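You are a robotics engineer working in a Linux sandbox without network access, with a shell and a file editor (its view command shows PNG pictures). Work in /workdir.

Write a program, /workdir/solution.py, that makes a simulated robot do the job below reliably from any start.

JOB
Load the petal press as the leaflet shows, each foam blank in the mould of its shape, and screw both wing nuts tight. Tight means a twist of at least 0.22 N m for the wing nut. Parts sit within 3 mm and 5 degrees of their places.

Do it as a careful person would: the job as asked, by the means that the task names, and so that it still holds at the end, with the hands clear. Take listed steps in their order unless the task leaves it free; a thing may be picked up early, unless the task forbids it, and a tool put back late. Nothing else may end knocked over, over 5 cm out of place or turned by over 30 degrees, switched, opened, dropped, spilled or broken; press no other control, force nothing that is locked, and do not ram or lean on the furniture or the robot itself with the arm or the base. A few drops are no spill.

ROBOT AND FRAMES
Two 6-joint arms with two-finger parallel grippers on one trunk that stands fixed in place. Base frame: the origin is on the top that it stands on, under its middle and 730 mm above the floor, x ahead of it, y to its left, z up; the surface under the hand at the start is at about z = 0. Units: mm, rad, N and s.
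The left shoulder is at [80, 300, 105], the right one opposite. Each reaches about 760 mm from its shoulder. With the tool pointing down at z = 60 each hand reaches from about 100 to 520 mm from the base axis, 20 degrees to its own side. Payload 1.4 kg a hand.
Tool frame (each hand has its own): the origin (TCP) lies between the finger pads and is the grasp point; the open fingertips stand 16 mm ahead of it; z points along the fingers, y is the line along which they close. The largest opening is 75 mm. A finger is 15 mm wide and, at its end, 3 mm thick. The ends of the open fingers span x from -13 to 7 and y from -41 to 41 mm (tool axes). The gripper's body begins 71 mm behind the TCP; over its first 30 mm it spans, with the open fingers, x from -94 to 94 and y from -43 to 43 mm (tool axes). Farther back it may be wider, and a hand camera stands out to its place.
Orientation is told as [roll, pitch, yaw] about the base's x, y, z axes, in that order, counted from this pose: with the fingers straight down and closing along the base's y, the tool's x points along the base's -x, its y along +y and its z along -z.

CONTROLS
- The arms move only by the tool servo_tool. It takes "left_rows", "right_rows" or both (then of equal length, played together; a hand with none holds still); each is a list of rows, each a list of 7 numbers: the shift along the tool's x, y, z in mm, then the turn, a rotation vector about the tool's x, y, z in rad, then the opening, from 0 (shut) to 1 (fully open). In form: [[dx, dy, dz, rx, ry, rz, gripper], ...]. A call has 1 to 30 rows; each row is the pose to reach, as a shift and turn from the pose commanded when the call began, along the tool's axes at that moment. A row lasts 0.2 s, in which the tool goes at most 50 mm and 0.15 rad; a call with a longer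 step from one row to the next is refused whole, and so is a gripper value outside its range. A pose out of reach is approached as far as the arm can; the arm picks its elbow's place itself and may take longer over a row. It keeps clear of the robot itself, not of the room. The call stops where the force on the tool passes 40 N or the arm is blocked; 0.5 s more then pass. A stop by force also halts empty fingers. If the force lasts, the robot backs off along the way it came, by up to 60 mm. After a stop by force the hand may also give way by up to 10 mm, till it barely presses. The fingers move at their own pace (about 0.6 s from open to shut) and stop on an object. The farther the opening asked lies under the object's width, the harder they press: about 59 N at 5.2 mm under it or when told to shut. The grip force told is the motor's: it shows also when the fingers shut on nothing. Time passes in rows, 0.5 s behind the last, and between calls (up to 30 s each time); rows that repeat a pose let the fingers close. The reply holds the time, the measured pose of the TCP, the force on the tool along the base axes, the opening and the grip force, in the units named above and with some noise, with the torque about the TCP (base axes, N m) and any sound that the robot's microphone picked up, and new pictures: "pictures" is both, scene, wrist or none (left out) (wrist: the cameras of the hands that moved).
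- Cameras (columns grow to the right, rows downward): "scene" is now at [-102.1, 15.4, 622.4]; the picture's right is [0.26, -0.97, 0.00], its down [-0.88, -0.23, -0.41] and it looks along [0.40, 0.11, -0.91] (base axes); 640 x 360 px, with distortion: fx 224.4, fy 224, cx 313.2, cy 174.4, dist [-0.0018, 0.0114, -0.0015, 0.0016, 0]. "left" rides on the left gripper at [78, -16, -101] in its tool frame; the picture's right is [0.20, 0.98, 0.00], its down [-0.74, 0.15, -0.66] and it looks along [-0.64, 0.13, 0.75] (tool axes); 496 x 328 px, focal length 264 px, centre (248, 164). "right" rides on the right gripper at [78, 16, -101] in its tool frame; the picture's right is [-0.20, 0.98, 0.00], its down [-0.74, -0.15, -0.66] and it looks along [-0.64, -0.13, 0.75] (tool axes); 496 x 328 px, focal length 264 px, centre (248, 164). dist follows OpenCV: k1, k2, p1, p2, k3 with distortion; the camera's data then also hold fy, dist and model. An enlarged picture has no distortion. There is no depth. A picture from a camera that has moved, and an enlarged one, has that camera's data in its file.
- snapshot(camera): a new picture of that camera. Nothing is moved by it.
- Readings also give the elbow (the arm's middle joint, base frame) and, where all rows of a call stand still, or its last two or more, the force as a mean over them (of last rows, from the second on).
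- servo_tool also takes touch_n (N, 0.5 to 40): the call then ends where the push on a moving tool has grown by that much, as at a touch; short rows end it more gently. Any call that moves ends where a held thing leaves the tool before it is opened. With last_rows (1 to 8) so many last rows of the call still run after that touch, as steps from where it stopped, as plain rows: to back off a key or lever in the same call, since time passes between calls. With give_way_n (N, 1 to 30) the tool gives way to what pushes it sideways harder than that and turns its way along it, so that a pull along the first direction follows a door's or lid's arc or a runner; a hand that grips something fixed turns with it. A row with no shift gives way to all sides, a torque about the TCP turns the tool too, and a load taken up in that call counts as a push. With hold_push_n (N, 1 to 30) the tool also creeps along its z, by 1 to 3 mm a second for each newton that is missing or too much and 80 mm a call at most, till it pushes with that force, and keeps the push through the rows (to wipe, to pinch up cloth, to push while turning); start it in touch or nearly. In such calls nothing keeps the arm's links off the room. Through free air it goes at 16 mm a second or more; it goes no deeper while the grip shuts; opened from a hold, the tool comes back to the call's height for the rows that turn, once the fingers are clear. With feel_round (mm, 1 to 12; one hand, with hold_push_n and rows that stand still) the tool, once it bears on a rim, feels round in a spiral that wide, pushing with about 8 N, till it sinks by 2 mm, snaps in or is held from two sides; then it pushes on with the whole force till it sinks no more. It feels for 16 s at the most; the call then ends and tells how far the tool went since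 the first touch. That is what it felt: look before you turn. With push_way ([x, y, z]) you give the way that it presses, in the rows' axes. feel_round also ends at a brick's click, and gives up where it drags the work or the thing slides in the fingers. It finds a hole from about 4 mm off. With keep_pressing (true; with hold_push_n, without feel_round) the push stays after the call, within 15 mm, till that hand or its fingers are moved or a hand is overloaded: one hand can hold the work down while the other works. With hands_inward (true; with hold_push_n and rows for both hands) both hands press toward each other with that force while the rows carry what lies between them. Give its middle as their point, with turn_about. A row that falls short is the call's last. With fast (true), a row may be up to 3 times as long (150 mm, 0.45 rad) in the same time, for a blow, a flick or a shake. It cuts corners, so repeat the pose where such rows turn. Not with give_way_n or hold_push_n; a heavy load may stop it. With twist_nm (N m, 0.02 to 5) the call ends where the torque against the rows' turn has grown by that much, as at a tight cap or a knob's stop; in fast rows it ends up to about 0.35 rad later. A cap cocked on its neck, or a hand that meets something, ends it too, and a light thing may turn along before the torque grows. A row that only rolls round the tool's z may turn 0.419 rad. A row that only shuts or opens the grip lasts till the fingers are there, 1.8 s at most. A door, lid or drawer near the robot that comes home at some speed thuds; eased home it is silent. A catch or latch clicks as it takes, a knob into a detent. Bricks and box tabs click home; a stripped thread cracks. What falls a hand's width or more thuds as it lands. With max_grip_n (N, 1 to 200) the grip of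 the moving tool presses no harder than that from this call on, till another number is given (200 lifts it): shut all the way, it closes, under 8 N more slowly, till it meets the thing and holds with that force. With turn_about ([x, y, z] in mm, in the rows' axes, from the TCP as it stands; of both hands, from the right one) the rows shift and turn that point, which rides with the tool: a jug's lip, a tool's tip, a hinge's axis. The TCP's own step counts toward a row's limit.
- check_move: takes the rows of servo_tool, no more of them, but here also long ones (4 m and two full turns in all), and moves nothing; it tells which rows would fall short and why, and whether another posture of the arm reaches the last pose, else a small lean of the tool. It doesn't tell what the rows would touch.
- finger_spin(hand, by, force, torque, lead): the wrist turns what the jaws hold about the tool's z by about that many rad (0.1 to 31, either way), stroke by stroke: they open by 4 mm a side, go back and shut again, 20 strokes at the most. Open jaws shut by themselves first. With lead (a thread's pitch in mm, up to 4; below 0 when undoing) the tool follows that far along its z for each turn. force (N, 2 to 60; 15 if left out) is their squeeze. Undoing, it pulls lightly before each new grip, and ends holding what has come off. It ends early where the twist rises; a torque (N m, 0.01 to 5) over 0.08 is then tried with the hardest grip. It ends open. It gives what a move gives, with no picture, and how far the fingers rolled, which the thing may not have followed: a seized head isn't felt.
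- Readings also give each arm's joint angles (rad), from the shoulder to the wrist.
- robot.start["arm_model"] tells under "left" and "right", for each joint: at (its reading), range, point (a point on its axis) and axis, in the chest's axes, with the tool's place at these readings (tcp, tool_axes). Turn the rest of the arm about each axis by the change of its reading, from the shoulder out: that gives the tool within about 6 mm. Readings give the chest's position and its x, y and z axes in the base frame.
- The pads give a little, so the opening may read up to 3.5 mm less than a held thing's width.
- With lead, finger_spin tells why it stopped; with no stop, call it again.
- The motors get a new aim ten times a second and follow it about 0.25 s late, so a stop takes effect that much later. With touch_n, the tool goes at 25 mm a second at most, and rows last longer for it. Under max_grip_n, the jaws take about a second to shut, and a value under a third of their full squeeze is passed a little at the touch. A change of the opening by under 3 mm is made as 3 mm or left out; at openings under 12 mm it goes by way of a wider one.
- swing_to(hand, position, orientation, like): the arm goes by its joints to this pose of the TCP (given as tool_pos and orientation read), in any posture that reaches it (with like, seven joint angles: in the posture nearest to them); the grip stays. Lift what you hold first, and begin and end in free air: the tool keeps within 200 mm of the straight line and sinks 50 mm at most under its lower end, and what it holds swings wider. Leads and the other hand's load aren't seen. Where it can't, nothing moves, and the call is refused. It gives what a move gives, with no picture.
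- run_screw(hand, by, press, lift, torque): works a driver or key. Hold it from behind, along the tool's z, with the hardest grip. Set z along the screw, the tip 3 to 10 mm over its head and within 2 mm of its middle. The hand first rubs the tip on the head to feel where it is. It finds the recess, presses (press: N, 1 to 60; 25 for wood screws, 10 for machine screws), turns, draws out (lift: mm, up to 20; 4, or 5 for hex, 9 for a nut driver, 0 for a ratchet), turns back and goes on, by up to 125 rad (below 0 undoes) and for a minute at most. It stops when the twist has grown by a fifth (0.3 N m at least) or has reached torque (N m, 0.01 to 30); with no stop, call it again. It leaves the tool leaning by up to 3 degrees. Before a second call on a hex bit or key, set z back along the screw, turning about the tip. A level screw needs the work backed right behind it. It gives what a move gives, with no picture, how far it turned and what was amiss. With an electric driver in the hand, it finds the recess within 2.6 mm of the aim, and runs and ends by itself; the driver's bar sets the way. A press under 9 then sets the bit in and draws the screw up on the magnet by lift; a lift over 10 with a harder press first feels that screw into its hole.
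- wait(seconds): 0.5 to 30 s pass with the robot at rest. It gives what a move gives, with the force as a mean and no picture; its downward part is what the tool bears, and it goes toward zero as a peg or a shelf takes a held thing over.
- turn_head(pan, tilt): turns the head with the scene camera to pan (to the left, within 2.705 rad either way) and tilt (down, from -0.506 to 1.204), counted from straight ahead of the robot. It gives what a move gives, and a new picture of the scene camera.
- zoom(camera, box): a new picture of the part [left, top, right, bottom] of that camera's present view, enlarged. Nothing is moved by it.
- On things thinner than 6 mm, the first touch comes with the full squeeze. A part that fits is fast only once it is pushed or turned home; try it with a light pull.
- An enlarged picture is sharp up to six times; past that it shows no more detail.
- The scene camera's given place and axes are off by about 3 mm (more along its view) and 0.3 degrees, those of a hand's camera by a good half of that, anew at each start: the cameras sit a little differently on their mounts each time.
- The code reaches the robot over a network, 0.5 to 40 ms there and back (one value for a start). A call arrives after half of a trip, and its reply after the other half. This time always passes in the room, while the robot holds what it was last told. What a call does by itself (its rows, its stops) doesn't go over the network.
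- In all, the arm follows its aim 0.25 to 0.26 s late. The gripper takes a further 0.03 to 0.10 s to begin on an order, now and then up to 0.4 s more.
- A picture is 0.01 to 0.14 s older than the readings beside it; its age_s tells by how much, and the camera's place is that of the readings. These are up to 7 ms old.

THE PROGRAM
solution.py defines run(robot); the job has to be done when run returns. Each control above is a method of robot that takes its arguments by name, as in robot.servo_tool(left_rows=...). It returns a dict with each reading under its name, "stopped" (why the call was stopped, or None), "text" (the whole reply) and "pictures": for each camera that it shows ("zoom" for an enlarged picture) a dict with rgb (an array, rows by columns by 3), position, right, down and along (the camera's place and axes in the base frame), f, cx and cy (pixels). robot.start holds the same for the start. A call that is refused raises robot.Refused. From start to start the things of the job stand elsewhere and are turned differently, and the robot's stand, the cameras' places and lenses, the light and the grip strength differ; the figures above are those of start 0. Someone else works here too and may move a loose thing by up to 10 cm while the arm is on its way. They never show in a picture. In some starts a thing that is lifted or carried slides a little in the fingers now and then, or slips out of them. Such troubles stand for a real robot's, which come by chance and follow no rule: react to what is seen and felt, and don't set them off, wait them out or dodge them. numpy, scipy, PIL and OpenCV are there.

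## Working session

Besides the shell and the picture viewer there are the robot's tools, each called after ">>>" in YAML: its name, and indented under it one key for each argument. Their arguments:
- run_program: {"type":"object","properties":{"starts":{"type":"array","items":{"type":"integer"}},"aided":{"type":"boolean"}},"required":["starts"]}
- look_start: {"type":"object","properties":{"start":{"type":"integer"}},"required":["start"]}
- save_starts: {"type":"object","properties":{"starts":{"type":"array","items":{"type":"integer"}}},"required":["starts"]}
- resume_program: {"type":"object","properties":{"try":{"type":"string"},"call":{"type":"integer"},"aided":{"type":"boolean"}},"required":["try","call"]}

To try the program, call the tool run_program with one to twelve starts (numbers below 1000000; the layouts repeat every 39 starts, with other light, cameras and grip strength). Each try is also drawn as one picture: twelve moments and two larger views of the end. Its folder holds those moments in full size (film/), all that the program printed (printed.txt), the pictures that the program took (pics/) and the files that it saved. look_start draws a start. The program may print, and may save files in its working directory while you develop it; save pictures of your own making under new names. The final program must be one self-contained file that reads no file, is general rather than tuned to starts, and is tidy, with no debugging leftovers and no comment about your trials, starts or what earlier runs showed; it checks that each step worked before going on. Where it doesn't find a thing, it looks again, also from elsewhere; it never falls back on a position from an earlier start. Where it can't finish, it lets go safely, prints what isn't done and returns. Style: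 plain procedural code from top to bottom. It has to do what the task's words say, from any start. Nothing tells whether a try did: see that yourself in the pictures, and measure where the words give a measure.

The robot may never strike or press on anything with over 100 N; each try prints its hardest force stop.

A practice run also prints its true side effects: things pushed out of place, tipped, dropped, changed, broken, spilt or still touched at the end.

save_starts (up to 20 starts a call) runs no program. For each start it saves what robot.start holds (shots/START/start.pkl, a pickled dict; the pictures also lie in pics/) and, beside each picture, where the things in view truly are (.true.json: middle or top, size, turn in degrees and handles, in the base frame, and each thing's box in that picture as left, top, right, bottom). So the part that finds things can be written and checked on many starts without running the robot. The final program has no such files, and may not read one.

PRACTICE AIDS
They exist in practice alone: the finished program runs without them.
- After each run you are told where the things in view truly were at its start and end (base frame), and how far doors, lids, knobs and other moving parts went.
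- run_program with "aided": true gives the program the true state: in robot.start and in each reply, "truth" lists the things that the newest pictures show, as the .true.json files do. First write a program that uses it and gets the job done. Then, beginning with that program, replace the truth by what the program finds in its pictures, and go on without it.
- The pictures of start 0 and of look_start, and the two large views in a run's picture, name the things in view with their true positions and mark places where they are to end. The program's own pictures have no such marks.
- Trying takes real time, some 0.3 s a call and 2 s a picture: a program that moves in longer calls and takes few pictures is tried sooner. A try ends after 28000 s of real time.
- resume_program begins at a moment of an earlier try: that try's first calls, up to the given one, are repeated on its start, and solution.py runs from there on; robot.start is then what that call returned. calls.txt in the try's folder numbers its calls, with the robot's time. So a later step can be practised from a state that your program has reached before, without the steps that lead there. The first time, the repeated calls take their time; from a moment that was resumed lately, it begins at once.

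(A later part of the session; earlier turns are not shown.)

```bash
cd /workdir && sed -n 1,520p solution.py
```

```text
"""Loads the petal press in the leaflet's order and screws both wing nuts tight.

The head camera surveys the table, and the hand cameras measure each thing before it is taken and each
place before something is put there. Every picture is fitted with a wire model of the thing. One Kalman
filter turns these fits into the poses of the things and the errors of the arms and cameras.

Units: mm, rad, N. A pose is a 4 x 4 matrix. A thing's frame lies in the middle of its underside, with x
along its length and z up.
"""
from contextlib import suppress
from functools import lru_cache
from itertools import product
from types import SimpleNamespace

import cv2
import numpy as np
from scipy.linalg import block_diag
from scipy.sparse.csgraph import dijkstra
from scipy.spatial import ConvexHull
from scipy.spatial.transform import Rotation

DEG = np.pi / 180
HANDS = ("left", "right")
S = SimpleNamespace()  # all that the program knows of the robot and the table


class Setback(Exception):
    """A step has gone wrong and has to be begun again."""


class Slip(Setback):
    """A thing has left the fingers."""


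# ---------------------------------------------------------------- poses and solids

def pose(place=(0, 0, 0), turn=(0, 0, 0)):
    T = np.eye(4)
    T[:3, :3] = cv2.Rodrigues(np.asarray(turn, float))[0]
    T[:3, 3] = place
    return T


def frame(place, *axes):
    T = pose(place)
    T[:3, :3] = np.transpose(axes)
    return T


def shift(x=0, y=0, z=0):
    return pose((x, y, z))


def turn(x=0, y=0, z=0):
    return pose(turn=(x, y, z))


def inv(T):
    return frame(-T[:3, 3] @ T[:3, :3], *T[:3, :3])


def apply(T, points):
    return np.asarray(points, float) @ T[:3, :3].T + T[:3, 3]


def nudge(T, d):
    """T after a shift and turn d along its own axes."""
    return T @ pose(d[:3], d[3:])


def between(A, B):
    """The shift and turn along A's axes that lead from A to B."""
    D = inv(A) @ B
    return np.r_[D[:3, 3], Rotation.from_matrix(D[:3, :3]).as_rotvec()]


def heading(T):
    return np.arctan2(T[1, 0], T[0, 0])


def norm(v):
    return np.linalg.norm(v, axis=-1)


def oval(a, b, power=1.0, corners=20):
    t = np.arange(corners) * 2 * np.pi / corners
    return np.c_[a * np.cos(t), b * np.sign(np.sin(t)) * np.abs(np.sin(t)) ** power]


def solid(corners, spacing=3.0):
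    """A convex body: its planes, and points along its edges with the tangent and the two faces' normals."""
    corners = np.array(list(corners), float)
    hull = ConvexHull(corners)
    edges = []
    for face, (triangle, neighbours) in enumerate(zip(hull.simplices, hull.neighbors)):
        for k, other in enumerate(neighbours):
            n1, n2 = hull.equations[face, :3], hull.equations[other, :3]
            if other > face and n1 @ n2 < 0.9999:
                a, b = corners[np.delete(triangle, k)]
                count = max(1, round(norm(b - a) / spacing))
                edges += [[*(a + (b - a) * (i + 0.5) / count), *((b - a) / norm(b - a)), *n1, *n2]
                          for i in range(count)]
    return SimpleNamespace(planes=np.unique(hull.equations.round(6), axis=0), edges=np.array(edges), corners=corners,
                           low=corners.min(axis=0)[:, None], high=corners.max(axis=0)[:, None])


def box(xs, ys, zs, spacing=3.0):
    return solid(product(xs, ys, zs), spacing)


def prism(outline, z0, z1, spacing=3.0):
    return solid([(x, y, z) for x, y in outline for z in (z0, z1)], spacing)


def rim(outline, z):
    """Edge points round a hole in a level face."""
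    along = np.roll(outline, -1, axis=0) - outline
    tx, ty = (along / norm(along)[:, None]).T
    zero = np.zeros(len(outline))
    return np.c_[outline + along / 2, zero + z, tx, ty, zero, zero, zero, zero + 1, -ty, tx, zero]


def shape(solids, rims=()):
    edges = np.vstack([s.edges for s in solids] + list(rims))
    corners = np.vstack([s.corners for s in solids])
    points = np.vstack([corners, edges[:, :3]])
    return SimpleNamespace(solids=solids, edges=edges, corners=corners, points=points, radius=norm(corners).max(),
                           probes=points[np.unique(np.round(points / 4), axis=0, return_index=True)[1]])


def outside(body, points):
    """How far each point lies outside a shape, at the least."""
    return np.min([(points @ s.planes[:, :3].T + s.planes[:, 3]).max(axis=1) for s in body.solids], axis=0)


def gap(a, A, b, B):
    """The distance between shape a at pose A and shape b at pose B, 30 mm at the most."""
    D, least = inv(A) @ B, 30.0
    for body, points in ((a, apply(D, b.probes)), (b, apply(inv(D), a.probes))):
        columns = np.ascontiguousarray(points.T)
        for part in body.solids:
            near = columns[:, np.maximum(part.low - columns, columns - part.high).max(axis=0) < least]
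            least = (part.planes[:, :3] @ near + part.planes[:, 3:]).max(axis=0).min(initial=least)
    return least


def hidden(body, eye, points, margin):
    """Which points the shape, grown by margin, hides from the eye (all in the shape's frame)."""
    result = np.zeros(len(points), bool)
    for s in body.solids:
        a = s.planes[:, :3] @ eye + s.planes[:, 3] - margin
        b = points @ s.planes[:, :3].T + s.planes[:, 3] - margin
        t = a / np.where(a == b, 1e-9, a - b)
        enter = np.where((a > 0) & (b <= 0), t, 0).max(axis=1, initial=0)
        leave = np.where((a <= 0) & (b > 0), t, 1).min(axis=1, initial=1)
        result |= ~((a > 0) & (b > 0)).any(axis=1) & (enter < leave)
    return result


# ---------------------------------------------------------------- the kit

LAYERS = (("blue", "leaf"), ("orange", "lily"), ("teal", "tulip"))  # the leaflet's moulds and blanks, bottom up
STACK = ["base", *(name for colour, blank in LAYERS for name in (colour + " mould", blank, colour + " cover")), "bar"]
BLANKS = {"leaf": (44.5, 17.0, 2.0), "lily": (40.5, 19.5, 1.37), "tulip": (32.5, 21.0, 0.95)}
STUD_X, STUD_R, STUD_TOP = 70.0, 4.0, 118.0
BASE_H, PLATE_H, BAR_H, BLANK_H, WASHER_H = 14.0, 12.0, 14.0, 3.0, 2.0
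BOARD_H, PEDESTAL_H, HOLLOW = 6.0, 14.0, 3.5
HUB_R, HUB_H, PITCH = 8.25, 11.65, 1.25
THREAD_TOP, NUT_SEAT = 109.3, 102.0  # a nut slides on freely down to the first and is screwed down to the second
WING = ((8, 3.2), (13.8, 4.7), (19.6, 12.8), (18.7, 19.2), (17.5, 20.7), (15.7, 21.4), (12.3, 21.1), (10.9, 20.2),
        (6.8, 11.2))  # a wing's outline: radius, height
TIGHT = 0.22
FLAT = ("blank", "washer")


def plate_shape(width, height, rims=()):
    holes = [rim(oval(4.9, 4.9) + (x, 0), height) for x in (-STUD_X, STUD_X)]
    return shape([box((-85, 85), (-width / 2, width / 2), (0, height))], holes + list(rims))


@lru_cache(maxsize=None)
def blank_shape(name, width):
    a, _, power = BLANKS[name]
    return shape([prism(oval(a, width / 2, power), 0, BLANK_H)])


def kit_shapes():
    studs = [prism(oval(STUD_R, STUD_R, corners=16) + (x, 0), BASE_H, STUD_TOP) for x in (-STUD_X, STUD_X)]
    wings = [solid([(x, side * r, z) for r, z in WING for x in (-1.65, 1.65)], 1.5) for side in (-1, 1)]
    shapes = {"base": shape([box((-100, 100), (-50, 50), (0, BASE_H))] + studs), "bar": plate_shape(48, BAR_H)}
    for colour, blank in LAYERS:
        a, b, power = BLANKS[blank]
        shapes[colour + " mould"] = plate_shape(56, PLATE_H, [rim(oval(a + 1, b + 1, power), PLATE_H)])
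        shapes[colour + " cover"] = plate_shape(56, PLATE_H)
        shapes[blank] = blank_shape(blank, 2 * b)
    for k in "12":
        shapes["washer " + k] = shape([prism(oval(12, 12, corners=36), 0, WASHER_H)], [rim(oval(4.7, 4.7), WASHER_H)])
        shapes["nut " + k] = shape([prism(oval(HUB_R, HUB_R, corners=32), 0, HUB_H, 1.5)] + wings)
    return shapes


SHAPES = kit_shapes()
PLATE_SIDES = [box(side * np.array(xs), side * np.array(ys), (0, PLATE_H))
               for xs, ys in (((-89, 89), (24, 32)), ((81, 89), (-32, 32))) for side in (-1, 1)]


def grip_width(name):
    return 2 * SHAPES[name].points[:, 1].max()


def on_ends(grasp):
    """Whether a tool pose in a thing's frame closes along its z, as on the hub of a nut that lies on its side."""
    return abs(grasp[2, 1]) > 0.7


def open_width(name, grasp=np.eye(4)):
    return 46 if on_ends(grasp) else round(min(grip_width(name) + 14, FULL_OPENING))


def kind_of(name):
    return "blank" if name in BLANKS else name.split()[0] if name.startswith(("base", "washer", "nut")) else "plate"


# ---------------------------------------------------------------- the robot

# Joints, the same way round for both arms: base yaw, shoulder, elbow and wrist pitch, wrist yaw, roll.
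ARM_FOOT = {"left": np.array([60.0, 300.0, 0.0]), "right": np.array([60.0, -300.0, 0.0])}
SHOULDER_OUT, SHOULDER_UP, UPPER_ARM, WRIST_LINK = 20.1, 104.9, 264.0, 74.0
FOREARM, FOREARM_BEND = np.hypot(245.0, 60.0), np.arctan2(60.0, 245.0)
WRIST_IN_TOOL = np.array([-44.0, 0.0, -166.3])
JOINT_LOW = np.array([-2.55, -1.536, 0.035, -1.536, -1.536, -2.059])
JOINT_HIGH = np.array([2.55, 2.059, 3.054, 1.536, 1.536, 2.059])
FULL_OPENING, FINGERTIP = 75.0, 16.0
FINGER = ((13.4, -5.3, -0.3, 2.5), (-13.15, -30.0, 0.8, 7.2), (-56.0, -61.5, 2.5, 25.1))  # z, rear x, inner, outer y
MOUNT = {hand: shift(77.6, 16.1 * side, -101.2) @ turn(z=0.204 * side) @ turn(y=-0.7163) @ turn(z=np.pi / 2)
         for hand, side in zip(HANDS, (-1, 1))}  # the hand cameras in the tool frames
HAND_BODY = shape([box((-94, 8), (-48, 48), (-101, -64), 8)])
DOWN = turn(y=np.pi)  # the tool pointing straight down


@lru_cache(maxsize=None)
def finger_shape(opening, spacing=3.0):
    levels = [[(x, opening / 2 + y, z) for x in (rear, 6.5) for y in (inner, outer)]
              for z, rear, inner, outer in FINGER]
    fingers = shape([solid(np.array(a + b) * (1, side, 1), spacing)
                     for a, b in zip(levels, levels[1:]) for side in (-1, 1)])
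    fingers.edges = fingers.edges[(np.abs(fingers.edges[:, 5]) > 0.1) | (fingers.edges[:, 2] > 0)]  # not the seams
    return fingers


@lru_cache(maxsize=None)
def hand_shape(hand, opening):
    """Fingers, body, wrist motor and camera, for keeping clear of things."""
    y = MOUNT[hand][1, 3]
    parts = [box((-94, 8), (-58, 58), (-101, -56), 8), box((-80, -8), (-36, 36), (-205, -101), 12),
             box((58, 96), (y - 19, y + 19), (-122, -82), 8), box((0, 70), (y - 14, y + 14), (-135, -100), 12)]
    return shape(finger_shape(opening, 5.0).solids + parts)


def other_hand(hand):
    return HANDS[hand == "left"]


def nearer_hand(T):
    return min(HANDS, key=lambda hand: norm(T[:3, 3] - ARM_FOOT[hand]))


def arm_points(hand, q):
    """Shoulder, elbow, wrist pitch joint and wrist centre."""
    out, up = np.array([np.cos(q[0]), np.sin(q[0]), 0]), np.array([0, 0, 1.0])
    points = [ARM_FOOT[hand] + SHOULDER_OUT * out + SHOULDER_UP * up]
    for length, angle in ((UPPER_ARM, q[1]), (FOREARM, q[1] + q[2] - FOREARM_BEND), (WRIST_LINK, q[1] + q[2] + q[3])):
        points.append(points[-1] + length * (np.sin(angle) * out + np.cos(angle) * up))
    return np.array(points)


def arm_shape(hand, q):
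    """The arm's pillar and links in the base frame."""
    joints = np.vstack([ARM_FOOT[hand], arm_points(hand, q)])
    ball = np.array([c for c in product((-1, 0, 1), repeat=3) if any(c)])
    ball = ball / norm(ball)[:, None]
    return shape([solid(np.vstack([a + r * ball, b + r * ball]), 40)
                  for a, b, r in zip(joints, joints[1:], (55, 55, 50, 50))])


def forward(hand, q):
    T = turn(z=q[0]) @ turn(y=q[1] + q[2] + q[3]) @ turn(x=-q[4]) @ turn(z=q[5])
    T[:3, 3] = arm_points(hand, q)[-1] - T[:3, :3] @ WRIST_IN_TOOL
    return T


def backward(hand, T):
    """The joint angles for a tool pose; the arm is stretched out where the pose is too far away."""
    wrist = apply(T, WRIST_IN_TOOL) - ARM_FOOT[hand]
    yaw = np.arctan2(wrist[1], wrist[0])
    M = turn(z=-yaw) @ T
    pitch = np.arctan2(M[0, 2], M[2, 2]) % (2 * np.pi)
    out = np.hypot(*wrist[:2]) - SHOULDER_OUT - WRIST_LINK * np.sin(pitch)
    up = wrist[2] - SHOULDER_UP - WRIST_LINK * np.cos(pitch)
    bend = np.arccos(np.clip((out ** 2 + up ** 2 - UPPER_ARM ** 2 - FOREARM ** 2) / (2 * UPPER_ARM * FOREARM), -1, 1))
    shoulder = np.arctan2(out, up) - np.arctan2(FOREARM * np.sin(bend), UPPER_ARM + FOREARM * np.cos(bend))
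    elbow = bend + FOREARM_BEND
    return np.array([yaw, shoulder, elbow, pitch - shoulder - elbow, np.arcsin(np.clip(M[1, 2], -1, 1)),
                     np.arctan2(M[1, 0], M[1, 1])])


def joint_room(q):
    """How far the joints are from their limits, and the arm from being stretched out or over its own foot."""
    out = (arm_points("left", np.r_[0, q[1:]])[-1] - ARM_FOOT["left"])[0]
    return min((q - JOINT_LOW).min(), (JOINT_HIGH - q).min(), q[2] - FOREARM_BEND - 0.35, (out - 50) / 300)


def read_pose(reply, hand):
    T = pose(reply[hand + "_tool_pos"])
    T[:3, :3] = Rotation.from_euler("xyz", reply[hand + "_orientation"]).as_matrix() @ DOWN[:3, :3]
    return T


# ---------------------------------------------------------------- the filter

# A joint's true angle differs from its reading by its zero, by its backlash and sag, and by a rest, its play.
BACKLASH = np.array([0.15, 0.04, 0.02, 0.045, 0.07, 0.03]) * DEG
SAG = np.array([0.0, 0.27, 0.2, 0.2, 0.13, 0.06]) * DEG
PLAY = np.array([0.09, 0.09, 0.09, 0.13, 0.11, 0.15]) * DEG
HOME = np.array([0, 25, 75, 80, 0, 0]) * DEG  # here the TCP's place is read truly


def spread(x, y, z, roll, pitch, yaw):
    """Standard deviations of a pose, from mm and degrees."""
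    return np.array([x, y, z, roll * DEG, pitch * DEG, yaw * DEG])


def reset_state(key, sigma):
    """Starts an estimate anew: zero, with these standard deviations and no ties to the others."""
    if key not in S.slot:
        S.slot[key] = np.arange(len(sigma)) + len(S.x)
        S.x, S.P = np.r_[S.x, np.zeros(len(sigma))], block_diag(S.P, np.eye(len(sigma)))
    k = S.slot[key]
    S.x[k] = S.P[k, :] = S.P[:, k] = 0
    S.P[k, k] = np.square(sigma)


def start_filter():
    S.slot, S.x, S.P, S.things = {}, np.zeros(0), np.zeros((0, 0)), {}
    reset_state("scene", spread(3, 3, 7, 0.35, 0.35, 0.35))
    for hand in HANDS:
        reset_state(hand + " zeros", np.array([0.7, 0.8, 0.8, 3.2, 2.0, 2.5]) * DEG)
        reset_state(hand + " foot", (30, 20, 15))
        reset_state(hand + " sag", np.array([0.01, 0.2, 0.3, 0.15, 0.12, 0.1]) * DEG)
        reset_state(hand + " backlash", BACKLASH / 2)
        reset_state(hand + " play", PLAY)
        reset_state(hand + " mount", spread(1.5, 1.5, 3, 0.25, 0.25, 0.25))
        insist(lambda x: (tool_at(hand, HOME, x) - forward(hand, HOME))[:3, 3], (2, 1.5, 2), hand)


def joint_errors(hand, q, x):
    """What the true joint angles have beyond the read ones."""
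    zeros, sag, backlash, play = (x[S.slot[hand + key]] for key in (" zeros", " sag", " backlash", " play"))
    pitch = q[1] + q[2] + q[3]
    wrist = np.sin(pitch) * np.cos(q[4])
    elbow = np.sin(q[1] + q[2] - FOREARM_BEND) + 0.4 * wrist
    roll = np.sin(pitch) * np.sin(q[5]) - np.cos(pitch) * np.sin(q[4]) * np.cos(q[5])
    load = np.r_[0, 1.3 * np.sin(q[1]) + elbow, elbow,
                 np.tanh([wrist / 0.3, np.cos(pitch) * np.sin(q[4]) / 0.25, roll / 0.5])]
    return zeros + (SAG + sag) * load - (BACKLASH + backlash) * S.arms[hand].slack + play


def tool_at(hand, q, x=None):
    x = S.x if x is None else x
    return pose(x[S.slot[hand + " foot"]]) @ forward(hand, q + joint_errors(hand, q, x))


def tool_pose(hand, x=None):
    return tool_at(hand, S.arms[hand].q, x)


def joints_for(hand, T):
    """The joint readings at which the tool truly stands at T."""
    q = backward(hand, pose(-S.x[S.slot[hand + " foot"]]) @ T)
    return q - joint_errors(hand, q - joint_errors(hand, q, S.x), S.x)


def holder_pose(holder, x):
    """The pose of what a thing moves with: a hand, the press's base or, as None, the table."""
    return tool_pose(holder, x) if holder in HANDS else thing_pose(holder, x) if holder else np.eye(4)


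def held_pose(name, x=None):
    """A thing's pose in the frame of its holder."""
    return nudge(S.things[name].anchor, (S.x if x is None else x)[S.slot[name]])


def thing_pose(name, x=None):
    return holder_pose(S.things[name].holder, x) @ held_pose(name, x)


def shape_of(name):
    """A thing's shape as it is now: fingers squash a foam blank."""
    holder = S.things[name].holder
    if name in BLANKS and holder in HANDS:
        return blank_shape(name, round(2 * max(S.arms[holder].opening, 10)) / 2 + 0.3)
    return SHAPES[name]


def eye_pose(view, x=None):
    x = S.x if x is None else x
    if view.camera == "scene":
        return nudge(view.given, x[S.slot["scene"]])
    return nudge(tool_pose(view.camera, x) @ MOUNT[view.camera], x[S.slot[view.camera + " mount"]])


def jacobian(function, *owners):
    """The derivative of function(x) by the states of these things, hands or the head."""
    owners = {*owners, *(S.things[name].holder for name in owners if name in S.things)}
    keys = [key for key in S.slot if key in owners or key.split()[0] in owners & set(HANDS)]
    here = function(S.x)
    J = np.zeros((len(here), len(S.x)))
    for i in np.concatenate([S.slot[key] for key in keys]):
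        x = S.x.copy()
        x[i] += 1e-5
        J[:, i] = (function(x) - here) / 1e-5
    return J


def pose_jacobian(function, *owners):
    here = function(S.x)
    return jacobian(lambda x: between(here, function(x)), *owners)


def update(J, information, pull, floor=0):
    """A Kalman update by a measurement of J x, given as its information and information times residual."""
    gain = S.P @ J.T @ np.linalg.inv(np.eye(len(J)) + information @ (J @ S.P @ J.T + floor))
    S.x = S.x + gain @ pull
    S.P = S.P - gain @ information @ J @ S.P
    S.P = (S.P + S.P.T) / 2


def insist(residual, sigma, *owners):
    """Tells the filter that residual(x) is zero within sigma."""
    information = np.diag(1 / np.square(sigma))
    update(jacobian(residual, *owners), information, -information @ residual(S.x))


def loosen(key, sigma):
    S.P[S.slot[key], S.slot[key]] += np.square(sigma)


def set_thing(name, T, sigma, holder=None):
    S.things[name] = SimpleNamespace(anchor=T, holder=holder)
    reset_state(name, sigma)


def attach(name, holder):
    """From now on the thing moves with this holder."""
    def local(x):
        return inv(holder_pose(holder, x)) @ thing_pose(name, x)

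    F = np.eye(len(S.x))
    F[S.slot[name]] = pose_jacobian(local, name, holder)
    S.things[name] = SimpleNamespace(anchor=local(S.x), holder=holder)
    S.x[S.slot[name]] = 0
    S.P = F @ S.P @ F.T


def note_joints(hand, q):
    """Takes new joint readings; a joint that has moved has a new play."""
    arm = S.arms[hand]
    kept = np.exp(-np.abs(q - arm.q) / 0.08)
    k = S.slot[hand + " play"]
    S.x[k] *= kept
    S.P[k, :] *= kept[:, None]
    S.P[:, k] *= kept
    loosen(hand + " play", PLAY * np.sqrt(1 - kept ** 2))
    arm.slack = np.clip(arm.slack + (q - arm.q) / (0.15 * DEG), -1, 1)
    arm.q = q


# ---------------------------------------------------------------- fitting models to pictures

NO_FIT = SimpleNamespace(quality=0.0, merit=-np.inf)


def as_view(camera, picture):
    given = frame(picture["position"], picture["right"], picture["down"], picture["along"])
    given[:3, :3] = Rotation.from_matrix(given[:3, :3]).as_matrix()
    return SimpleNamespace(camera=camera, given=given, rgb=picture["rgb"], f=picture["f"], blurred={},
                           centre=np.array([picture["cx"], picture["cy"]]), size=np.array(picture["rgb"].shape[1::-1]))


def project(view, points):
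    """Pixels of points in the camera's frame."""
    return view.centre + view.f * points[..., :2] / np.maximum(points[..., 2:], 1)


def in_picture(view, pixels, margin=3):
    return ((pixels > margin) & (pixels < view.size - margin)).all(axis=-1)


def snapshot(hand):
    return as_view(hand, S.robot.snapshot(camera=hand)["pictures"][hand])


def zoom(camera, points):
    """An enlarged picture that holds these points of the base frame, or None if they are out of view."""
    lens = S.lenses[camera]
    pixels = project(lens, apply(inv(eye_pose(lens)), points))
    if not in_picture(lens, pixels.mean(axis=0), -10):
        return None
    low, high = pixels.min(axis=0), pixels.max(axis=0)
    half = lens.size / 2 * np.clip(((high - low + 8) / lens.size).max(), 1 / (6 if camera == "scene" else 2.2), 1)
    middle = np.clip((low + high) / 2, half, lens.size - half)
    corners = [int(v) for v in (*np.ceil(middle - half), *np.floor(middle + half))]
    return as_view(camera, S.robot.zoom(camera=camera, box=corners)["pictures"]["zoom"])


def blurred(view, sigma):
    if sigma not in view.blurred:
        view.blurred[sigma] = cv2.GaussianBlur(view.rgb.astype(np.float32), (0, 0), sigma)
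    return view.blurred[sigma]
```

>>> run_program:
  starts: [497,498,500,501,502,503,504,505,506,507,508,509]

```text
start 497: the program ran to its end; ended at 1668 s after 1012 calls; force stops 0; side effects: none; picture: runs/077_start497/film.png
truly, at the start (base frame, mm): press base middle [283.0, 53.0, 59.0], turned -1.0 degrees; petal mould middle [356.0, 539.0, 12.0], turned -97.0 degrees; leaf blank middle [356.0, 308.0, 16.0], turned -87.0 degrees; mould cover middle [509.0, -337.0, 12.0], turned 146.0 degrees; petal mould middle [510.0, 468.0, 12.0], turned 0.0 degrees; lily blank middle [461.0, 312.0, 16.0], turned -87.0 degrees; mould cover middle [375.0, -257.0, 12.0], turned -90.0 degrees; petal mould middle [208.0, 459.0, 12.0], turned 55.0 degrees; tulip blank middle [251.0, 303.0, 16.0], turned -87.0 degrees; mould cover middle [270.0, -257.0, 12.0], turned -90.0 degrees; clamp bar middle [458.0, -39.0, 13.0], turned -73.0 degrees; washer middle [315.0, -65.0, 15.0], turned 90.0 degrees; washer middle [315.0, -127.0, 15.0], turned 90.0 degrees; wing nut middle [161.0, -296.0, 9.0], turned 59.0 degrees; wing nut middle [68.0, -101.0, 9.0], turned -154.0 degrees; parts board middle [375.0, -195.0, 7.0], turned -90.0 degrees
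truly, at the end (base frame, mm): press base middle [283.0, 54.0, 59.0], turned 0.0 degrees; petal mould middle [284.0, 53.0, 20.0], turned 180.0 degrees; mould cover middle [283.0, 53.0, 32.0], turned 180.0 degrees; petal mould middle [283.0, 54.0, 44.0], turned -1.0 degrees; mould cover middle [282.0, 54.0, 56.0], turned 180.0 degrees; petal mould middle [283.0, 53.0, 68.0], turned 0.0 degrees; mould cover middle [283.0, 54.0, 80.0], turned 180.0 degrees; clamp bar middle [282.0, 54.0, 92.0], turned -1.0 degrees; washer middle [352.0, 54.0, 100.0], turned 87.0 degrees; washer middle [213.0, 55.0, 100.0], turned -23.0 degrees; wing nut middle [353.0, 53.0, 112.0], turned 58.0 degrees; wing nut middle [213.0, 54.0, 112.0], turned 29.0 degrees
The press is loaded and both wing nuts are tight.

start 498: the program ran to its end; ended at 1827 s after 1073 calls; force stops 0; side effects: none; picture: runs/077_start498/film.png
truly, at the start (base frame, mm): press base middle [399.0, 120.0, 59.0], turned 150.0 degrees; petal mould middle [363.0, 475.0, 12.0], turned -95.0 degrees; leaf blank middle [348.0, 314.0, 16.0], turned -95.0 degrees; mould cover middle [478.0, -300.0, 12.0], turned 93.0 degrees; petal mould middle [492.0, 475.0, 12.0], turned -127.0 degrees; lily blank middle [452.0, 304.0, 16.0], turned -95.0 degrees; mould cover middle [366.0, -237.0, 12.0], turned -92.0 degrees; petal mould middle [212.0, 518.0, 12.0], turned 105.0 degrees; tulip blank middle [243.0, 324.0, 16.0], turned -95.0 degrees; mould cover middle [235.0, -236.0, 12.0], turned 167.0 degrees; clamp bar middle [437.0, -77.0, 13.0], turned -2.0 degrees; washer middle [313.0, -42.0, 15.0], turned 88.0 degrees; washer middle [311.0, -104.0, 15.0], turned 88.0 degrees; wing nut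 middle [261.0, -32.0, 15.0], turned 97.0 degrees; wing nut middle [44.0, -82.0, 9.0], turned 155.0 degrees; parts board middle [357.0, 413.0, 7.0], turned -95.0 degrees
truly, at the end (base frame, mm): press base middle [402.0, 122.0, 59.0], turned 144.0 degrees; petal mould middle [401.0, 122.0, 20.0], turned 144.0 degrees; mould cover middle [401.0, 122.0, 32.0], turned 144.0 degrees; petal mould middle [401.0, 122.0, 44.0], turned 144.0 degrees; mould cover middle [402.0, 122.0, 56.0], turned -36.0 degrees; petal mould middle [402.0, 122.0, 68.0], turned -36.0 degrees; mould cover middle [402.0, 123.0, 80.0], turned -36.0 degrees; clamp bar middle [401.0, 123.0, 92.0], turned -36.0 degrees; washer middle [458.0, 81.0, 100.0], turned -91.0 degrees; washer middle [345.0, 163.0, 101.0], turned 121.0 degrees; wing nut middle [458.0, 81.0, 112.0], turned 66.0 degrees; wing nut middle [345.0, 164.0, 112.0], turned -147.0 degrees
Trying again: the nut 1 isn't where it was
The press is loaded and both wing nuts are tight.

start 500: the program ran to its end; ended at 1915 s after 1184 calls; force stops 0; side effects: none; picture: runs/077_start500/film.png
truly, at the start (base frame, mm): press base middle [310.0, 142.0, 59.0], turned -97.0 degrees; petal mould middle [307.0, 491.0, 12.0], turned -91.0 degrees; leaf blank middle [305.0, 329.0, 16.0], turned -91.0 degrees; mould cover middle [471.0, -224.0, 12.0], turned 102.0 degrees; petal mould middle [472.0, 486.0, 12.0], turned 164.0 degrees; lily blank middle [410.0, 327.0, 16.0], turned -91.0 degrees; mould cover middle [325.0, -207.0, 12.0], turned -90.0 degrees; petal mould middle [154.0, 507.0, 12.0], turned -100.0 degrees; tulip blank middle [200.0, 330.0, 16.0], turned -91.0 degrees; mould cover middle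 [220.0, -207.0, 12.0], turned -90.0 degrees; clamp bar middle [427.0, 114.0, 7.0], turned 90.0 degrees; washer middle [265.0, -15.0, 15.0], turned 90.0 degrees; washer middle [265.0, -77.0, 15.0], turned 90.0 degrees; wing nut middle [77.0, -54.0, 9.0], turned 49.0 degrees; wing nut middle [127.0, -49.0, 9.0], turned -95.0 degrees; parts board middle [306.0, 429.0, 7.0], turned -91.0 degrees
truly, at the end (base frame, mm): press base middle [310.0, 142.0, 59.0], turned -97.0 degrees; petal mould middle [310.0, 143.0, 20.0], turned 83.0 degrees; mould cover middle [310.0, 141.0, 32.0], turned 82.0 degrees; petal mould middle [311.0, 142.0, 44.0], turned 83.0 degrees; mould cover middle [310.0, 142.0, 56.0], turned -97.0 degrees; petal mould middle [310.0, 143.0, 68.0], turned 83.0 degrees; mould cover middle [310.0, 143.0, 80.0], turned -97.0 degrees; clamp bar middle [310.0, 143.0, 93.0], turned 83.0 degrees; washer middle [302.0, 73.0, 100.0], turned 0.0 degrees; washer middle [319.0, 211.0, 100.0], turned 112.0 degrees; wing nut middle [319.0, 211.0, 112.0], turned 140.0 degrees; wing nut middle [302.0, 72.0, 112.0], turned 165.0 degrees
The press is loaded and both wing nuts are tight.

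start 501: the program ran to its end; ended at 1842 s after 1087 calls; force stops 0; side effects: none; picture: runs/077_start501/film.png
truly, at the start (base frame, mm): press base middle [331.0, 131.0, 59.0], turned -95.0 degrees; petal mould middle [355.0, 488.0, 12.0], turned -92.0 degrees; leaf blank middle [348.0, 326.0, 16.0], turned -92.0 degrees; mould cover middle [550.0, -199.0, 11.0], turned 60.0 degrees; petal mould middle [489.0, 568.0, 12.0], turned -132.0 degrees; lily blank middle [453.0, 322.0, 16.0], turned -92.0 degrees; mould cover middle [384.0, -225.0, 12.0], turned 104.0 degrees; petal mould middle [162.0, 480.0, 10.0], turned -177.0 degrees; tulip blank middle [243.0, 330.0, 16.0], turned -92.0 degrees; mould cover middle [270.0, -207.0, 12.0], turned -90.0 degrees; clamp bar middle [466.0, 69.0, 11.0], turned 69.0 degrees; washer middle [315.0, -15.0, 15.0], turned 90.0 degrees; washer middle [315.0, -77.0, 15.0], turned 90.0 degrees; wing nut middle [228.0, -35.0, 15.0], turned 146.0 degrees; wing nut middle [163.0, -90.0, 9.0], turned 140.0 degrees; parts board middle [352.0, 426.0, 7.0], turned -92.0 degrees
truly, at the end (base frame, mm): press base middle [331.0, 131.0, 59.0], turned -94.0 degrees; petal mould middle [332.0, 131.0, 20.0], turned 86.0 degrees; mould cover middle [331.0, 130.0, 32.0], turned 85.0 degrees; petal mould middle [331.0, 130.0, 44.0], turned 85.0 degrees; mould cover middle [331.0, 131.0, 56.0], turned -95.0 degrees; petal mould middle [331.0, 131.0, 68.0], turned 86.0 degrees; mould cover middle [332.0, 131.0, 80.0], turned -94.0 degrees; clamp bar middle [331.0, 132.0, 92.0], turned -94.0 degrees; washer middle [336.0, 201.0, 100.0], turned -20.0 degrees; wing nut middle [326.0, 61.0, 112.0], turned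 31.0 degrees; wing nut middle [336.0, 201.0, 112.0], turned 178.0 degrees
Trying again: the leaf isn't in its place
Trying again: the fingers have missed the leaf
Trying again: the nut 2 isn't where it was
Trying again: the nut 2 isn't where it was
The press is loaded and both wing nuts are tight.

start 502: the program ran to its end; ended at 1844 s after 1126 calls; force stops 0; side effects: none; picture: runs/077_start502/film.png
truly, at the start (base frame, mm): press base middle [283.0, 221.0, 59.0], turned 175.0 degrees; petal mould middle [466.0, 545.0, 12.0], turned -10.0 degrees; leaf blank middle [364.0, 440.0, 16.0], turned -92.0 degrees; mould cover middle [516.0, -68.0, 12.0], turned -177.0 degrees; petal mould middle [456.0, 694.0, 12.0], turned 97.0 degrees; lily blank middle [469.0, 437.0, 16.0], turned -92.0 degrees; mould cover middle [375.0, -107.0, 12.0], turned -90.0 degrees; petal mould middle [253.0, 639.0, 12.0], turned 123.0 degrees; tulip blank middle [259.0, 443.0, 16.0], turned -92.0 degrees; mould cover middle [155.0, 60.0, 6.0], turned -94.0 degrees; clamp bar middle [440.0, 55.0, 13.0], turned 0.0 degrees; washer middle [315.0, 85.0, 15.0], turned 90.0 degrees; washer middle [315.0, 23.0, 15.0], turned 90.0 degrees; wing nut middle [137.0, -108.0, 9.0], turned -136.0 degrees; wing nut middle [190.0, -130.0, 9.0], turned 101.0 degrees; parts board middle [367.0, 540.0, 7.0], turned -92.0 degrees
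truly, at the end (base frame, mm): press base middle [283.0, 221.0, 59.0], turned 175.0 degrees; petal mould middle [283.0, 220.0, 20.0], turned -5.0 degrees; mould cover middle [283.0, 221.0, 32.0], turned -5.0 degrees; petal mould middle [283.0, 220.0, 44.0], turned -5.0 degrees; mould cover middle [283.0, 221.0, 56.0], turned -5.0 degrees; petal mould middle [283.0, 221.0, 68.0], turned -5.0 degrees; mould cover middle [283.0, 221.0, 79.0], turned -4.0 degrees; clamp bar middle [283.0, 221.0, 92.0], turned -4.0 degrees; washer middle [214.0, 227.0, 100.0], turned 52.0 degrees; wing nut middle [353.0, 215.0, 112.0], turned 46.0 degrees; wing nut middle [214.0, 226.0, 112.0], turned 146.0 degrees
Trying again: the nut 1 isn't where it was
Trying again: the nut 2 isn't where it was
The press is loaded and both wing nuts are tight.

start 503: the program ran to its end; ended at 1821 s after 1108 calls; force stops 0; side effects: none; picture: runs/077_start503/film.png
truly, at the start (base frame, mm): press base middle [303.0, 175.0, 59.0], turned 166.0 degrees; petal mould middle [352.0, 605.0, 12.0], turned -94.0 degrees; leaf blank middle [368.0, 368.0, 16.0], turned -91.0 degrees; mould cover middle [462.0, -226.0, 12.0], turned 90.0 degrees; petal mould middle [499.0, 578.0, 12.0], turned -43.0 degrees; lily blank middle [473.0, 366.0, 16.0], turned -91.0 degrees; mould cover middle [375.0, -157.0, 12.0], turned -90.0 degrees; petal mould middle [181.0, 489.0, 11.0], turned 155.0 degrees; tulip blank middle [263.0, 370.0, 16.0], turned -91.0 degrees; mould cover middle [180.0, -111.0, 10.0], turned -27.0 degrees; clamp bar middle [488.0, 69.0, 12.0], turned 77.0 degrees; washer middle [315.0, 35.0, 15.0], turned 90.0 degrees; washer middle [315.0, -27.0, 15.0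], turned 90.0 degrees; wing nut middle [164.0, 35.0, 9.0], turned 150.0 degrees; wing nut middle [227.0, -210.0, 15.0], turned -4.0 degrees; parts board middle [369.0, 468.0, 7.0], turned -91.0 degrees
truly, at the end (base frame, mm): press base middle [303.0, 174.0, 59.0], turned 165.0 degrees; petal mould middle [302.0, 174.0, 20.0], turned 165.0 degrees; mould cover middle [302.0, 175.0, 32.0], turned 165.0 degrees; petal mould middle [302.0, 175.0, 44.0], turned 165.0 degrees; mould cover middle [302.0, 174.0, 56.0], turned -15.0 degrees; petal mould middle [302.0, 175.0, 68.0], turned 165.0 degrees; mould cover middle [302.0, 174.0, 80.0], turned -15.0 degrees; clamp bar middle [302.0, 174.0, 92.0], turned -15.0 degrees; washer middle [235.0, 192.0, 100.0], turned 42.0 degrees; washer middle [370.0, 157.0, 100.0], turned -39.0 degrees; wing nut middle [235.0, 192.0, 112.0], turned 145.0 degrees; wing nut middle [370.0, 157.0, 112.0], turned 64.0 degrees
Trying again: the blue cover isn't in its place
Trying again: the orange mould isn't in its place
Trying again: the nut 1 isn't where it was
The press is loaded and both wing nuts are tight.

start 504: the program ran to its end; ended at 1853 s after 1141 calls; force stops 0; side effects: none; picture: runs/077_start504/film.png
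truly, at the start (base frame, mm): press base middle [307.0, 201.0, 59.0], turned 54.0 degrees; petal mould middle [366.0, 612.0, 12.0], turned -110.0 degrees; leaf blank middle [375.0, 385.0, 16.0], turned -90.0 degrees; mould cover middle [498.0, -207.0, 12.0], turned -112.0 degrees; petal mould middle [536.0, 490.0, 12.0], turned -8.0 degrees; lily blank middle [480.0, 385.0, 16.0], turned -90.0 degrees; mould cover middle [368.0, -153.0, 12.0], turned -92.0 degrees; petal mould middle [137.0, 498.0, 9.0], turned 45.0 degrees; tulip blank middle [270.0, 385.0, 16.0], turned -90.0 degrees; mould cover middle [263.0, -150.0, 12.0], turned -92.0 degrees; clamp bar middle [458.0, 64.0, 13.0], turned 87.0 degrees; washer middle [313.0, 40.0, 15.0], turned 88.0 degrees; washer middle [311.0, -22.0, 15.0], turned 88.0 degrees; wing nut middle [264.0, 37.0, 15.0], turned -78.0 degrees; wing nut middle [215.0, 8.0, 15.0], turned -169.0 degrees; parts board middle [375.0, 485.0, 7.0], turned -90.0 degrees
truly, at the end (base frame, mm): press base middle [307.0, 201.0, 59.0], turned 53.0 degrees; petal mould middle [307.0, 200.0, 20.0], turned -127.0 degrees; mould cover middle [307.0, 200.0, 32.0], turned -127.0 degrees; petal mould middle [307.0, 201.0, 44.0], turned 53.0 degrees; mould cover middle [307.0, 201.0, 56.0], turned -127.0 degrees; petal mould middle [307.0, 202.0, 68.0], turned 54.0 degrees; mould cover middle [306.0, 200.0, 80.0], turned 53.0 degrees; clamp bar middle [306.0, 201.0, 93.0], turned 53.0 degrees; washer middle [265.0, 144.0, 100.0], turned -68.0 degrees; wing nut middle [348.0, 257.0, 112.0], turned 136.0 degrees; wing nut middle [265.0, 144.0, 112.0], turned 176.0 degrees
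The press is loaded and both wing nuts are tight.

start 505: the program ran to its end; ended at 1747 s after 1021 calls; force stops 0; side effects: none; picture: runs/077_start505/film.png
truly, at the start (base frame, mm): press base middle [287.0, 207.0, 59.0], turned -42.0 degrees; petal mould middle [367.0, 554.0, 12.0], turned -94.0 degrees; leaf blank middle [356.0, 392.0, 16.0], turned -94.0 degrees; mould cover middle [526.0, -109.0, 12.0], turned 34.0 degrees; petal mould middle [541.0, 595.0, 10.0], turned -94.0 degrees; lily blank middle [461.0, 386.0, 16.0], turned -94.0 degrees; mould cover middle [371.0, -119.0, 12.0], turned 95.0 degrees; petal mould middle [192.0, 592.0, 11.0], turned -77.0 degrees; tulip blank middle [252.0, 399.0, 16.0], turned -94.0 degrees; mould cover middle [210.0, -200.0, 12.0], turned 118.0 degrees; clamp bar middle [431.0, 15.0, 13.0], turned -1.0 degrees; washer middle [306.0, 47.0, 15.0], turned 89.0 degrees; washer middle [306.0, -15.0, 15.0], turned 89.0 degrees; wing nut middle [224.0, 61.0, 15.0], turned 84.0 degrees; wing nut middle [100.0, 10.0, 9.0], turned 27.0 degrees; parts board middle [363.0, 492.0, 7.0], turned -94.0 degrees
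truly, at the end (base frame, mm): press base middle [287.0, 207.0, 59.0], turned -42.0 degrees; petal mould middle [286.0, 207.0, 20.0], turned 138.0 degrees; mould cover middle [286.0, 207.0, 32.0], turned 138.0 degrees; petal mould middle [287.0, 207.0, 44.0], turned 138.0 degrees; mould cover middle [288.0, 207.0, 56.0], turned 138.0 degrees; petal mould middle [286.0, 207.0, 68.0], turned 138.0 degrees; mould cover middle [288.0, 207.0, 80.0], turned 138.0 degrees; clamp bar middle [287.0, 208.0, 93.0], turned -42.0 degrees; washer middle [235.0, 254.0, 101.0], turned 148.0 degrees; washer middle [339.0, 160.0, 100.0], turned -35.0 degrees; wing nut middle [339.0, 160.0, 112.0], turned 167.0 degrees; wing nut middle [235.0, 254.0, 112.0], turned -155.0 degrees
Trying again: the orange cover isn't where it was
Trying again: the fingers have missed the nut 2
Trying again: the nut 2 isn't where it was
The press is loaded and both wing nuts are tight.

start 506: the program ran to its end; ended at 1559 s after 917 calls; force stops 0; side effects: none; picture: runs/077_start506/film.png
truly, at the start (base frame, mm): press base middle [308.0, 245.0, 59.0], turned -36.0 degrees; petal mould middle [318.0, 586.0, 12.0], turned -90.0 degrees; leaf blank middle [318.0, 424.0, 16.0], turned -90.0 degrees; mould cover middle [459.0, -102.0, 12.0], turned 2.0 degrees; petal mould middle [473.0, 631.0, 12.0], turned 12.0 degrees; lily blank middle [423.0, 424.0, 16.0], turned -90.0 degrees; mould cover middle [311.0, -92.0, 12.0], turned -92.0 degrees; petal mould middle [187.0, 595.0, 12.0], turned 85.0 degrees; mould cover middle [150.0, -69.0, 12.0], turned -3.0 degrees; clamp bar middle [436.0, 36.0, 13.0], turned -86.0 degrees; washer middle [257.0, 102.0, 15.0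], turned 88.0 degrees; washer middle [255.0, 40.0, 15.0], turned 88.0 degrees; wing nut middle [231.0, 5.0, 15.0], turned 1.0 degrees; wing nut middle [144.0, 42.0, 8.0], turned -170.0 degrees; leaflet middle [593.0, 245.0, 133.0], turned -90.0 degrees; parts board middle [318.0, 524.0, 7.0], turned -90.0 degrees
truly, at the end (base frame, mm): press base middle [308.0, 245.0, 59.0], turned -36.0 degrees; petal mould middle [307.0, 245.0, 20.0], turned 144.0 degrees; mould cover middle [307.0, 245.0, 32.0], turned 144.0 degrees; petal mould middle [308.0, 245.0, 44.0], turned -36.0 degrees; mould cover middle [307.0, 245.0, 56.0], turned -36.0 degrees; petal mould middle [308.0, 245.0, 68.0], turned -36.0 degrees; mould cover middle [307.0, 245.0, 80.0], turned -36.0 degrees; clamp bar middle [308.0, 246.0, 93.0], turned -36.0 degrees; washer middle [364.0, 204.0, 100.0], turned 51.0 degrees; washer middle [251.0, 286.0, 101.0], turned -135.0 degrees; wing nut middle [365.0, 204.0, 112.0], turned 110.0 degrees; wing nut middle [251.0, 286.0, 112.0], turned -180.0 degrees
Trying again: the blue mould isn't where it was
Trying again: the nut 1 isn't where it was
The press is loaded and both wing nuts are tight.

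start 507: the program ran to its end; ended at 1629 s after 959 calls; force stops 0; side effects: none; picture: runs/077_start507/film.png
truly, at the start (base frame, mm): press base middle [314.0, 95.0, 59.0], turned 49.0 degrees; petal mould middle [346.0, 477.0, 12.0], turned 58.0 degrees; leaf blank middle [360.0, 294.0, 16.0], turned -92.0 degrees; mould cover middle [495.0, -353.0, 12.0], turned -76.0 degrees; petal mould middle [510.0, 461.0, 12.0], turned -139.0 degrees; lily blank middle [465.0, 290.0, 16.0], turned -92.0 degrees; mould cover middle [392.0, -235.0, 12.0], turned 88.0 degrees; petal mould middle [211.0, 538.0, 12.0], turned 86.0 degrees; tulip blank middle [255.0, 298.0, 16.0], turned -92.0 degrees; mould cover middle [212.0, -353.0, 11.0], turned 104.0 degrees; clamp bar middle [484.0, -31.0, 12.0], turned -79.0 degrees; washer middle [315.0, -65.0, 15.0], turned 90.0 degrees; washer middle [315.0, -127.0, 15.0], turned 90.0 degrees; wing nut middle [102.0, -32.0, 9.0], turned -149.0 degrees; wing nut middle [325.0, -206.0, 15.0], turned -149.0 degrees; parts board middle [364.0, 394.0, 7.0], turned -92.0 degrees
truly, at the end (base frame, mm): press base middle [314.0, 95.0, 59.0], turned 49.0 degrees; petal mould middle [314.0, 96.0, 20.0], turned -131.0 degrees; mould cover middle [313.0, 94.0, 32.0], turned 49.0 degrees; petal mould middle [313.0, 95.0, 44.0], turned 49.0 degrees; mould cover middle [314.0, 95.0, 56.0], turned 49.0 degrees; petal mould middle [314.0, 95.0, 68.0], turned 49.0 degrees; mould cover middle [313.0, 95.0, 80.0], turned -131.0 degrees; clamp bar middle [313.0, 95.0, 93.0], turned -131.0 degrees; washer middle [268.0, 42.0, 100.0], turned 72.0 degrees; wing nut middle [267.0, 42.0, 112.0], turned 93.0 degrees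; wing nut middle [360.0, 148.0, 112.0], turned 111.0 degrees
Trying again: the nut 1 isn't where it was
The press is loaded and both wing nuts are tight.

start 508: the program ran to its end; ended at 1820 s after 1093 calls; force stops 0; side effects: none; picture: runs/077_start508/film.png
truly, at the start (base frame, mm): press base middle [302.0, -7.0, 59.0], turned -80.0 degrees; petal mould middle [385.0, 331.0, 12.0], turned 95.0 degrees; leaf blank middle [375.0, 185.0, 16.0], turned -90.0 degrees; mould cover middle [455.0, -445.0, 12.0], turned 108.0 degrees; petal mould middle [536.0, 380.0, 12.0], turned -69.0 degrees; lily blank middle [480.0, 185.0, 16.0], turned -90.0 degrees; mould cover middle [412.0, -248.0, 12.0], turned 93.0 degrees; petal mould middle [205.0, 355.0, 11.0], turned 130.0 degrees; tulip blank middle [270.0, 185.0, 16.0], turned -90.0 degrees; mould cover middle [181.0, -419.0, 10.0], turned -67.0 degrees; clamp bar middle [425.0, -40.0, 7.0], turned -87.0 degrees; washer middle [286.0, -181.0, 15.0], turned 94.0 degrees; washer middle [290.0, -243.0, 15.0], turned 94.0 degrees; wing nut middle [141.0, -141.0, 9.0], turned -57.0 degrees; wing nut middle [288.0, -415.0, 15.0], turned -166.0 degrees; parts board middle [375.0, 285.0, 7.0], turned -90.0 degrees
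truly, at the end (base frame, mm): press base middle [302.0, -7.0, 59.0], turned -80.0 degrees; petal mould middle [302.0, -6.0, 20.0], turned 100.0 degrees; mould cover middle [301.0, -8.0, 32.0], turned -80.0 degrees; petal mould middle [302.0, -7.0, 44.0], turned -80.0 degrees; mould cover middle [301.0, -8.0, 56.0], turned 100.0 degrees; petal mould middle [301.0, -7.0, 68.0], turned 100.0 degrees; mould cover middle [301.0, -7.0, 79.0], turned 100.0 degrees; clamp bar middle [302.0, -7.0, 92.0], turned -80.0 degrees; washer middle [290.0, 62.0, 100.0], turned 104.0 degrees; washer middle [313.0, -75.0, 100.0], turned -55.0 degrees; wing nut middle [314.0, -76.0, 112.0], turned 65.0 degrees; wing nut middle [290.0, 62.0, 112.0], turned 70.0 degrees
Trying again: the nut 2 isn't where it was
The press is loaded and both wing nuts are tight.

start 509: the program ran to its end; ended at 1610 s after 969 calls; force stops 0; side effects: none; picture: runs/077_start509/film.png
truly, at the start (base frame, mm): press base middle [385.0, 252.0, 59.0], turned -48.0 degrees; petal mould middle [354.0, 649.0, 12.0], turned -55.0 degrees; leaf blank middle [351.0, 458.0, 16.0], turned -89.0 degrees; mould cover middle [506.0, -91.0, 12.0], turned 158.0 degrees; petal mould middle [502.0, 634.0, 12.0], turned -60.0 degrees; lily blank middle [456.0, 460.0, 16.0], turned -89.0 degrees; mould cover middle [375.0, -107.0, 12.0], turned -90.0 degrees; petal mould middle [149.0, 598.0, 10.0], turned 67.0 degrees; mould cover middle [270.0, -107.0, 12.0], turned -90.0 degrees; clamp bar middle [440.0, 67.0, 13.0], turned 16.0 degrees; washer middle [315.0, 85.0, 15.0], turned 90.0 degrees; washer middle [315.0, 23.0, 15.0], turned 90.0 degrees; wing nut middle [118.0, 12.0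, 9.0], turned 3.0 degrees; wing nut middle [242.0, 94.0, 15.0], turned -13.0 degrees; leaflet middle [643.0, 245.0, 133.0], turned -90.0 degrees; parts board middle [375.0, -45.0, 7.0], turned -90.0 degrees
truly, at the end (base frame, mm): press base middle [384.0, 251.0, 59.0], turned -49.0 degrees; petal mould middle [384.0, 252.0, 20.0], turned -49.0 degrees; mould cover middle [384.0, 251.0, 32.0], turned -49.0 degrees; petal mould middle [385.0, 251.0, 44.0], turned 131.0 degrees; mould cover middle [384.0, 251.0, 56.0], turned -49.0 degrees; petal mould middle [384.0, 251.0, 68.0], turned -49.0 degrees; mould cover middle [384.0, 251.0, 80.0], turned -49.0 degrees; clamp bar middle [384.0, 251.0, 93.0], turned -49.0 degrees; washer middle [430.0, 199.0, 100.0], turned -80.0 degrees; washer middle [339.0, 304.0, 101.0], turned -11.0 degrees; wing nut middle [338.0, 304.0, 112.0], turned 179.0 degrees; wing nut middle [430.0, 198.0, 112.0], turned 111.0 degrees
Trying again: the blue mould isn't where it was
Trying again: the nut 1 isn't where it was
The press is loaded and both wing nuts are tight.
```

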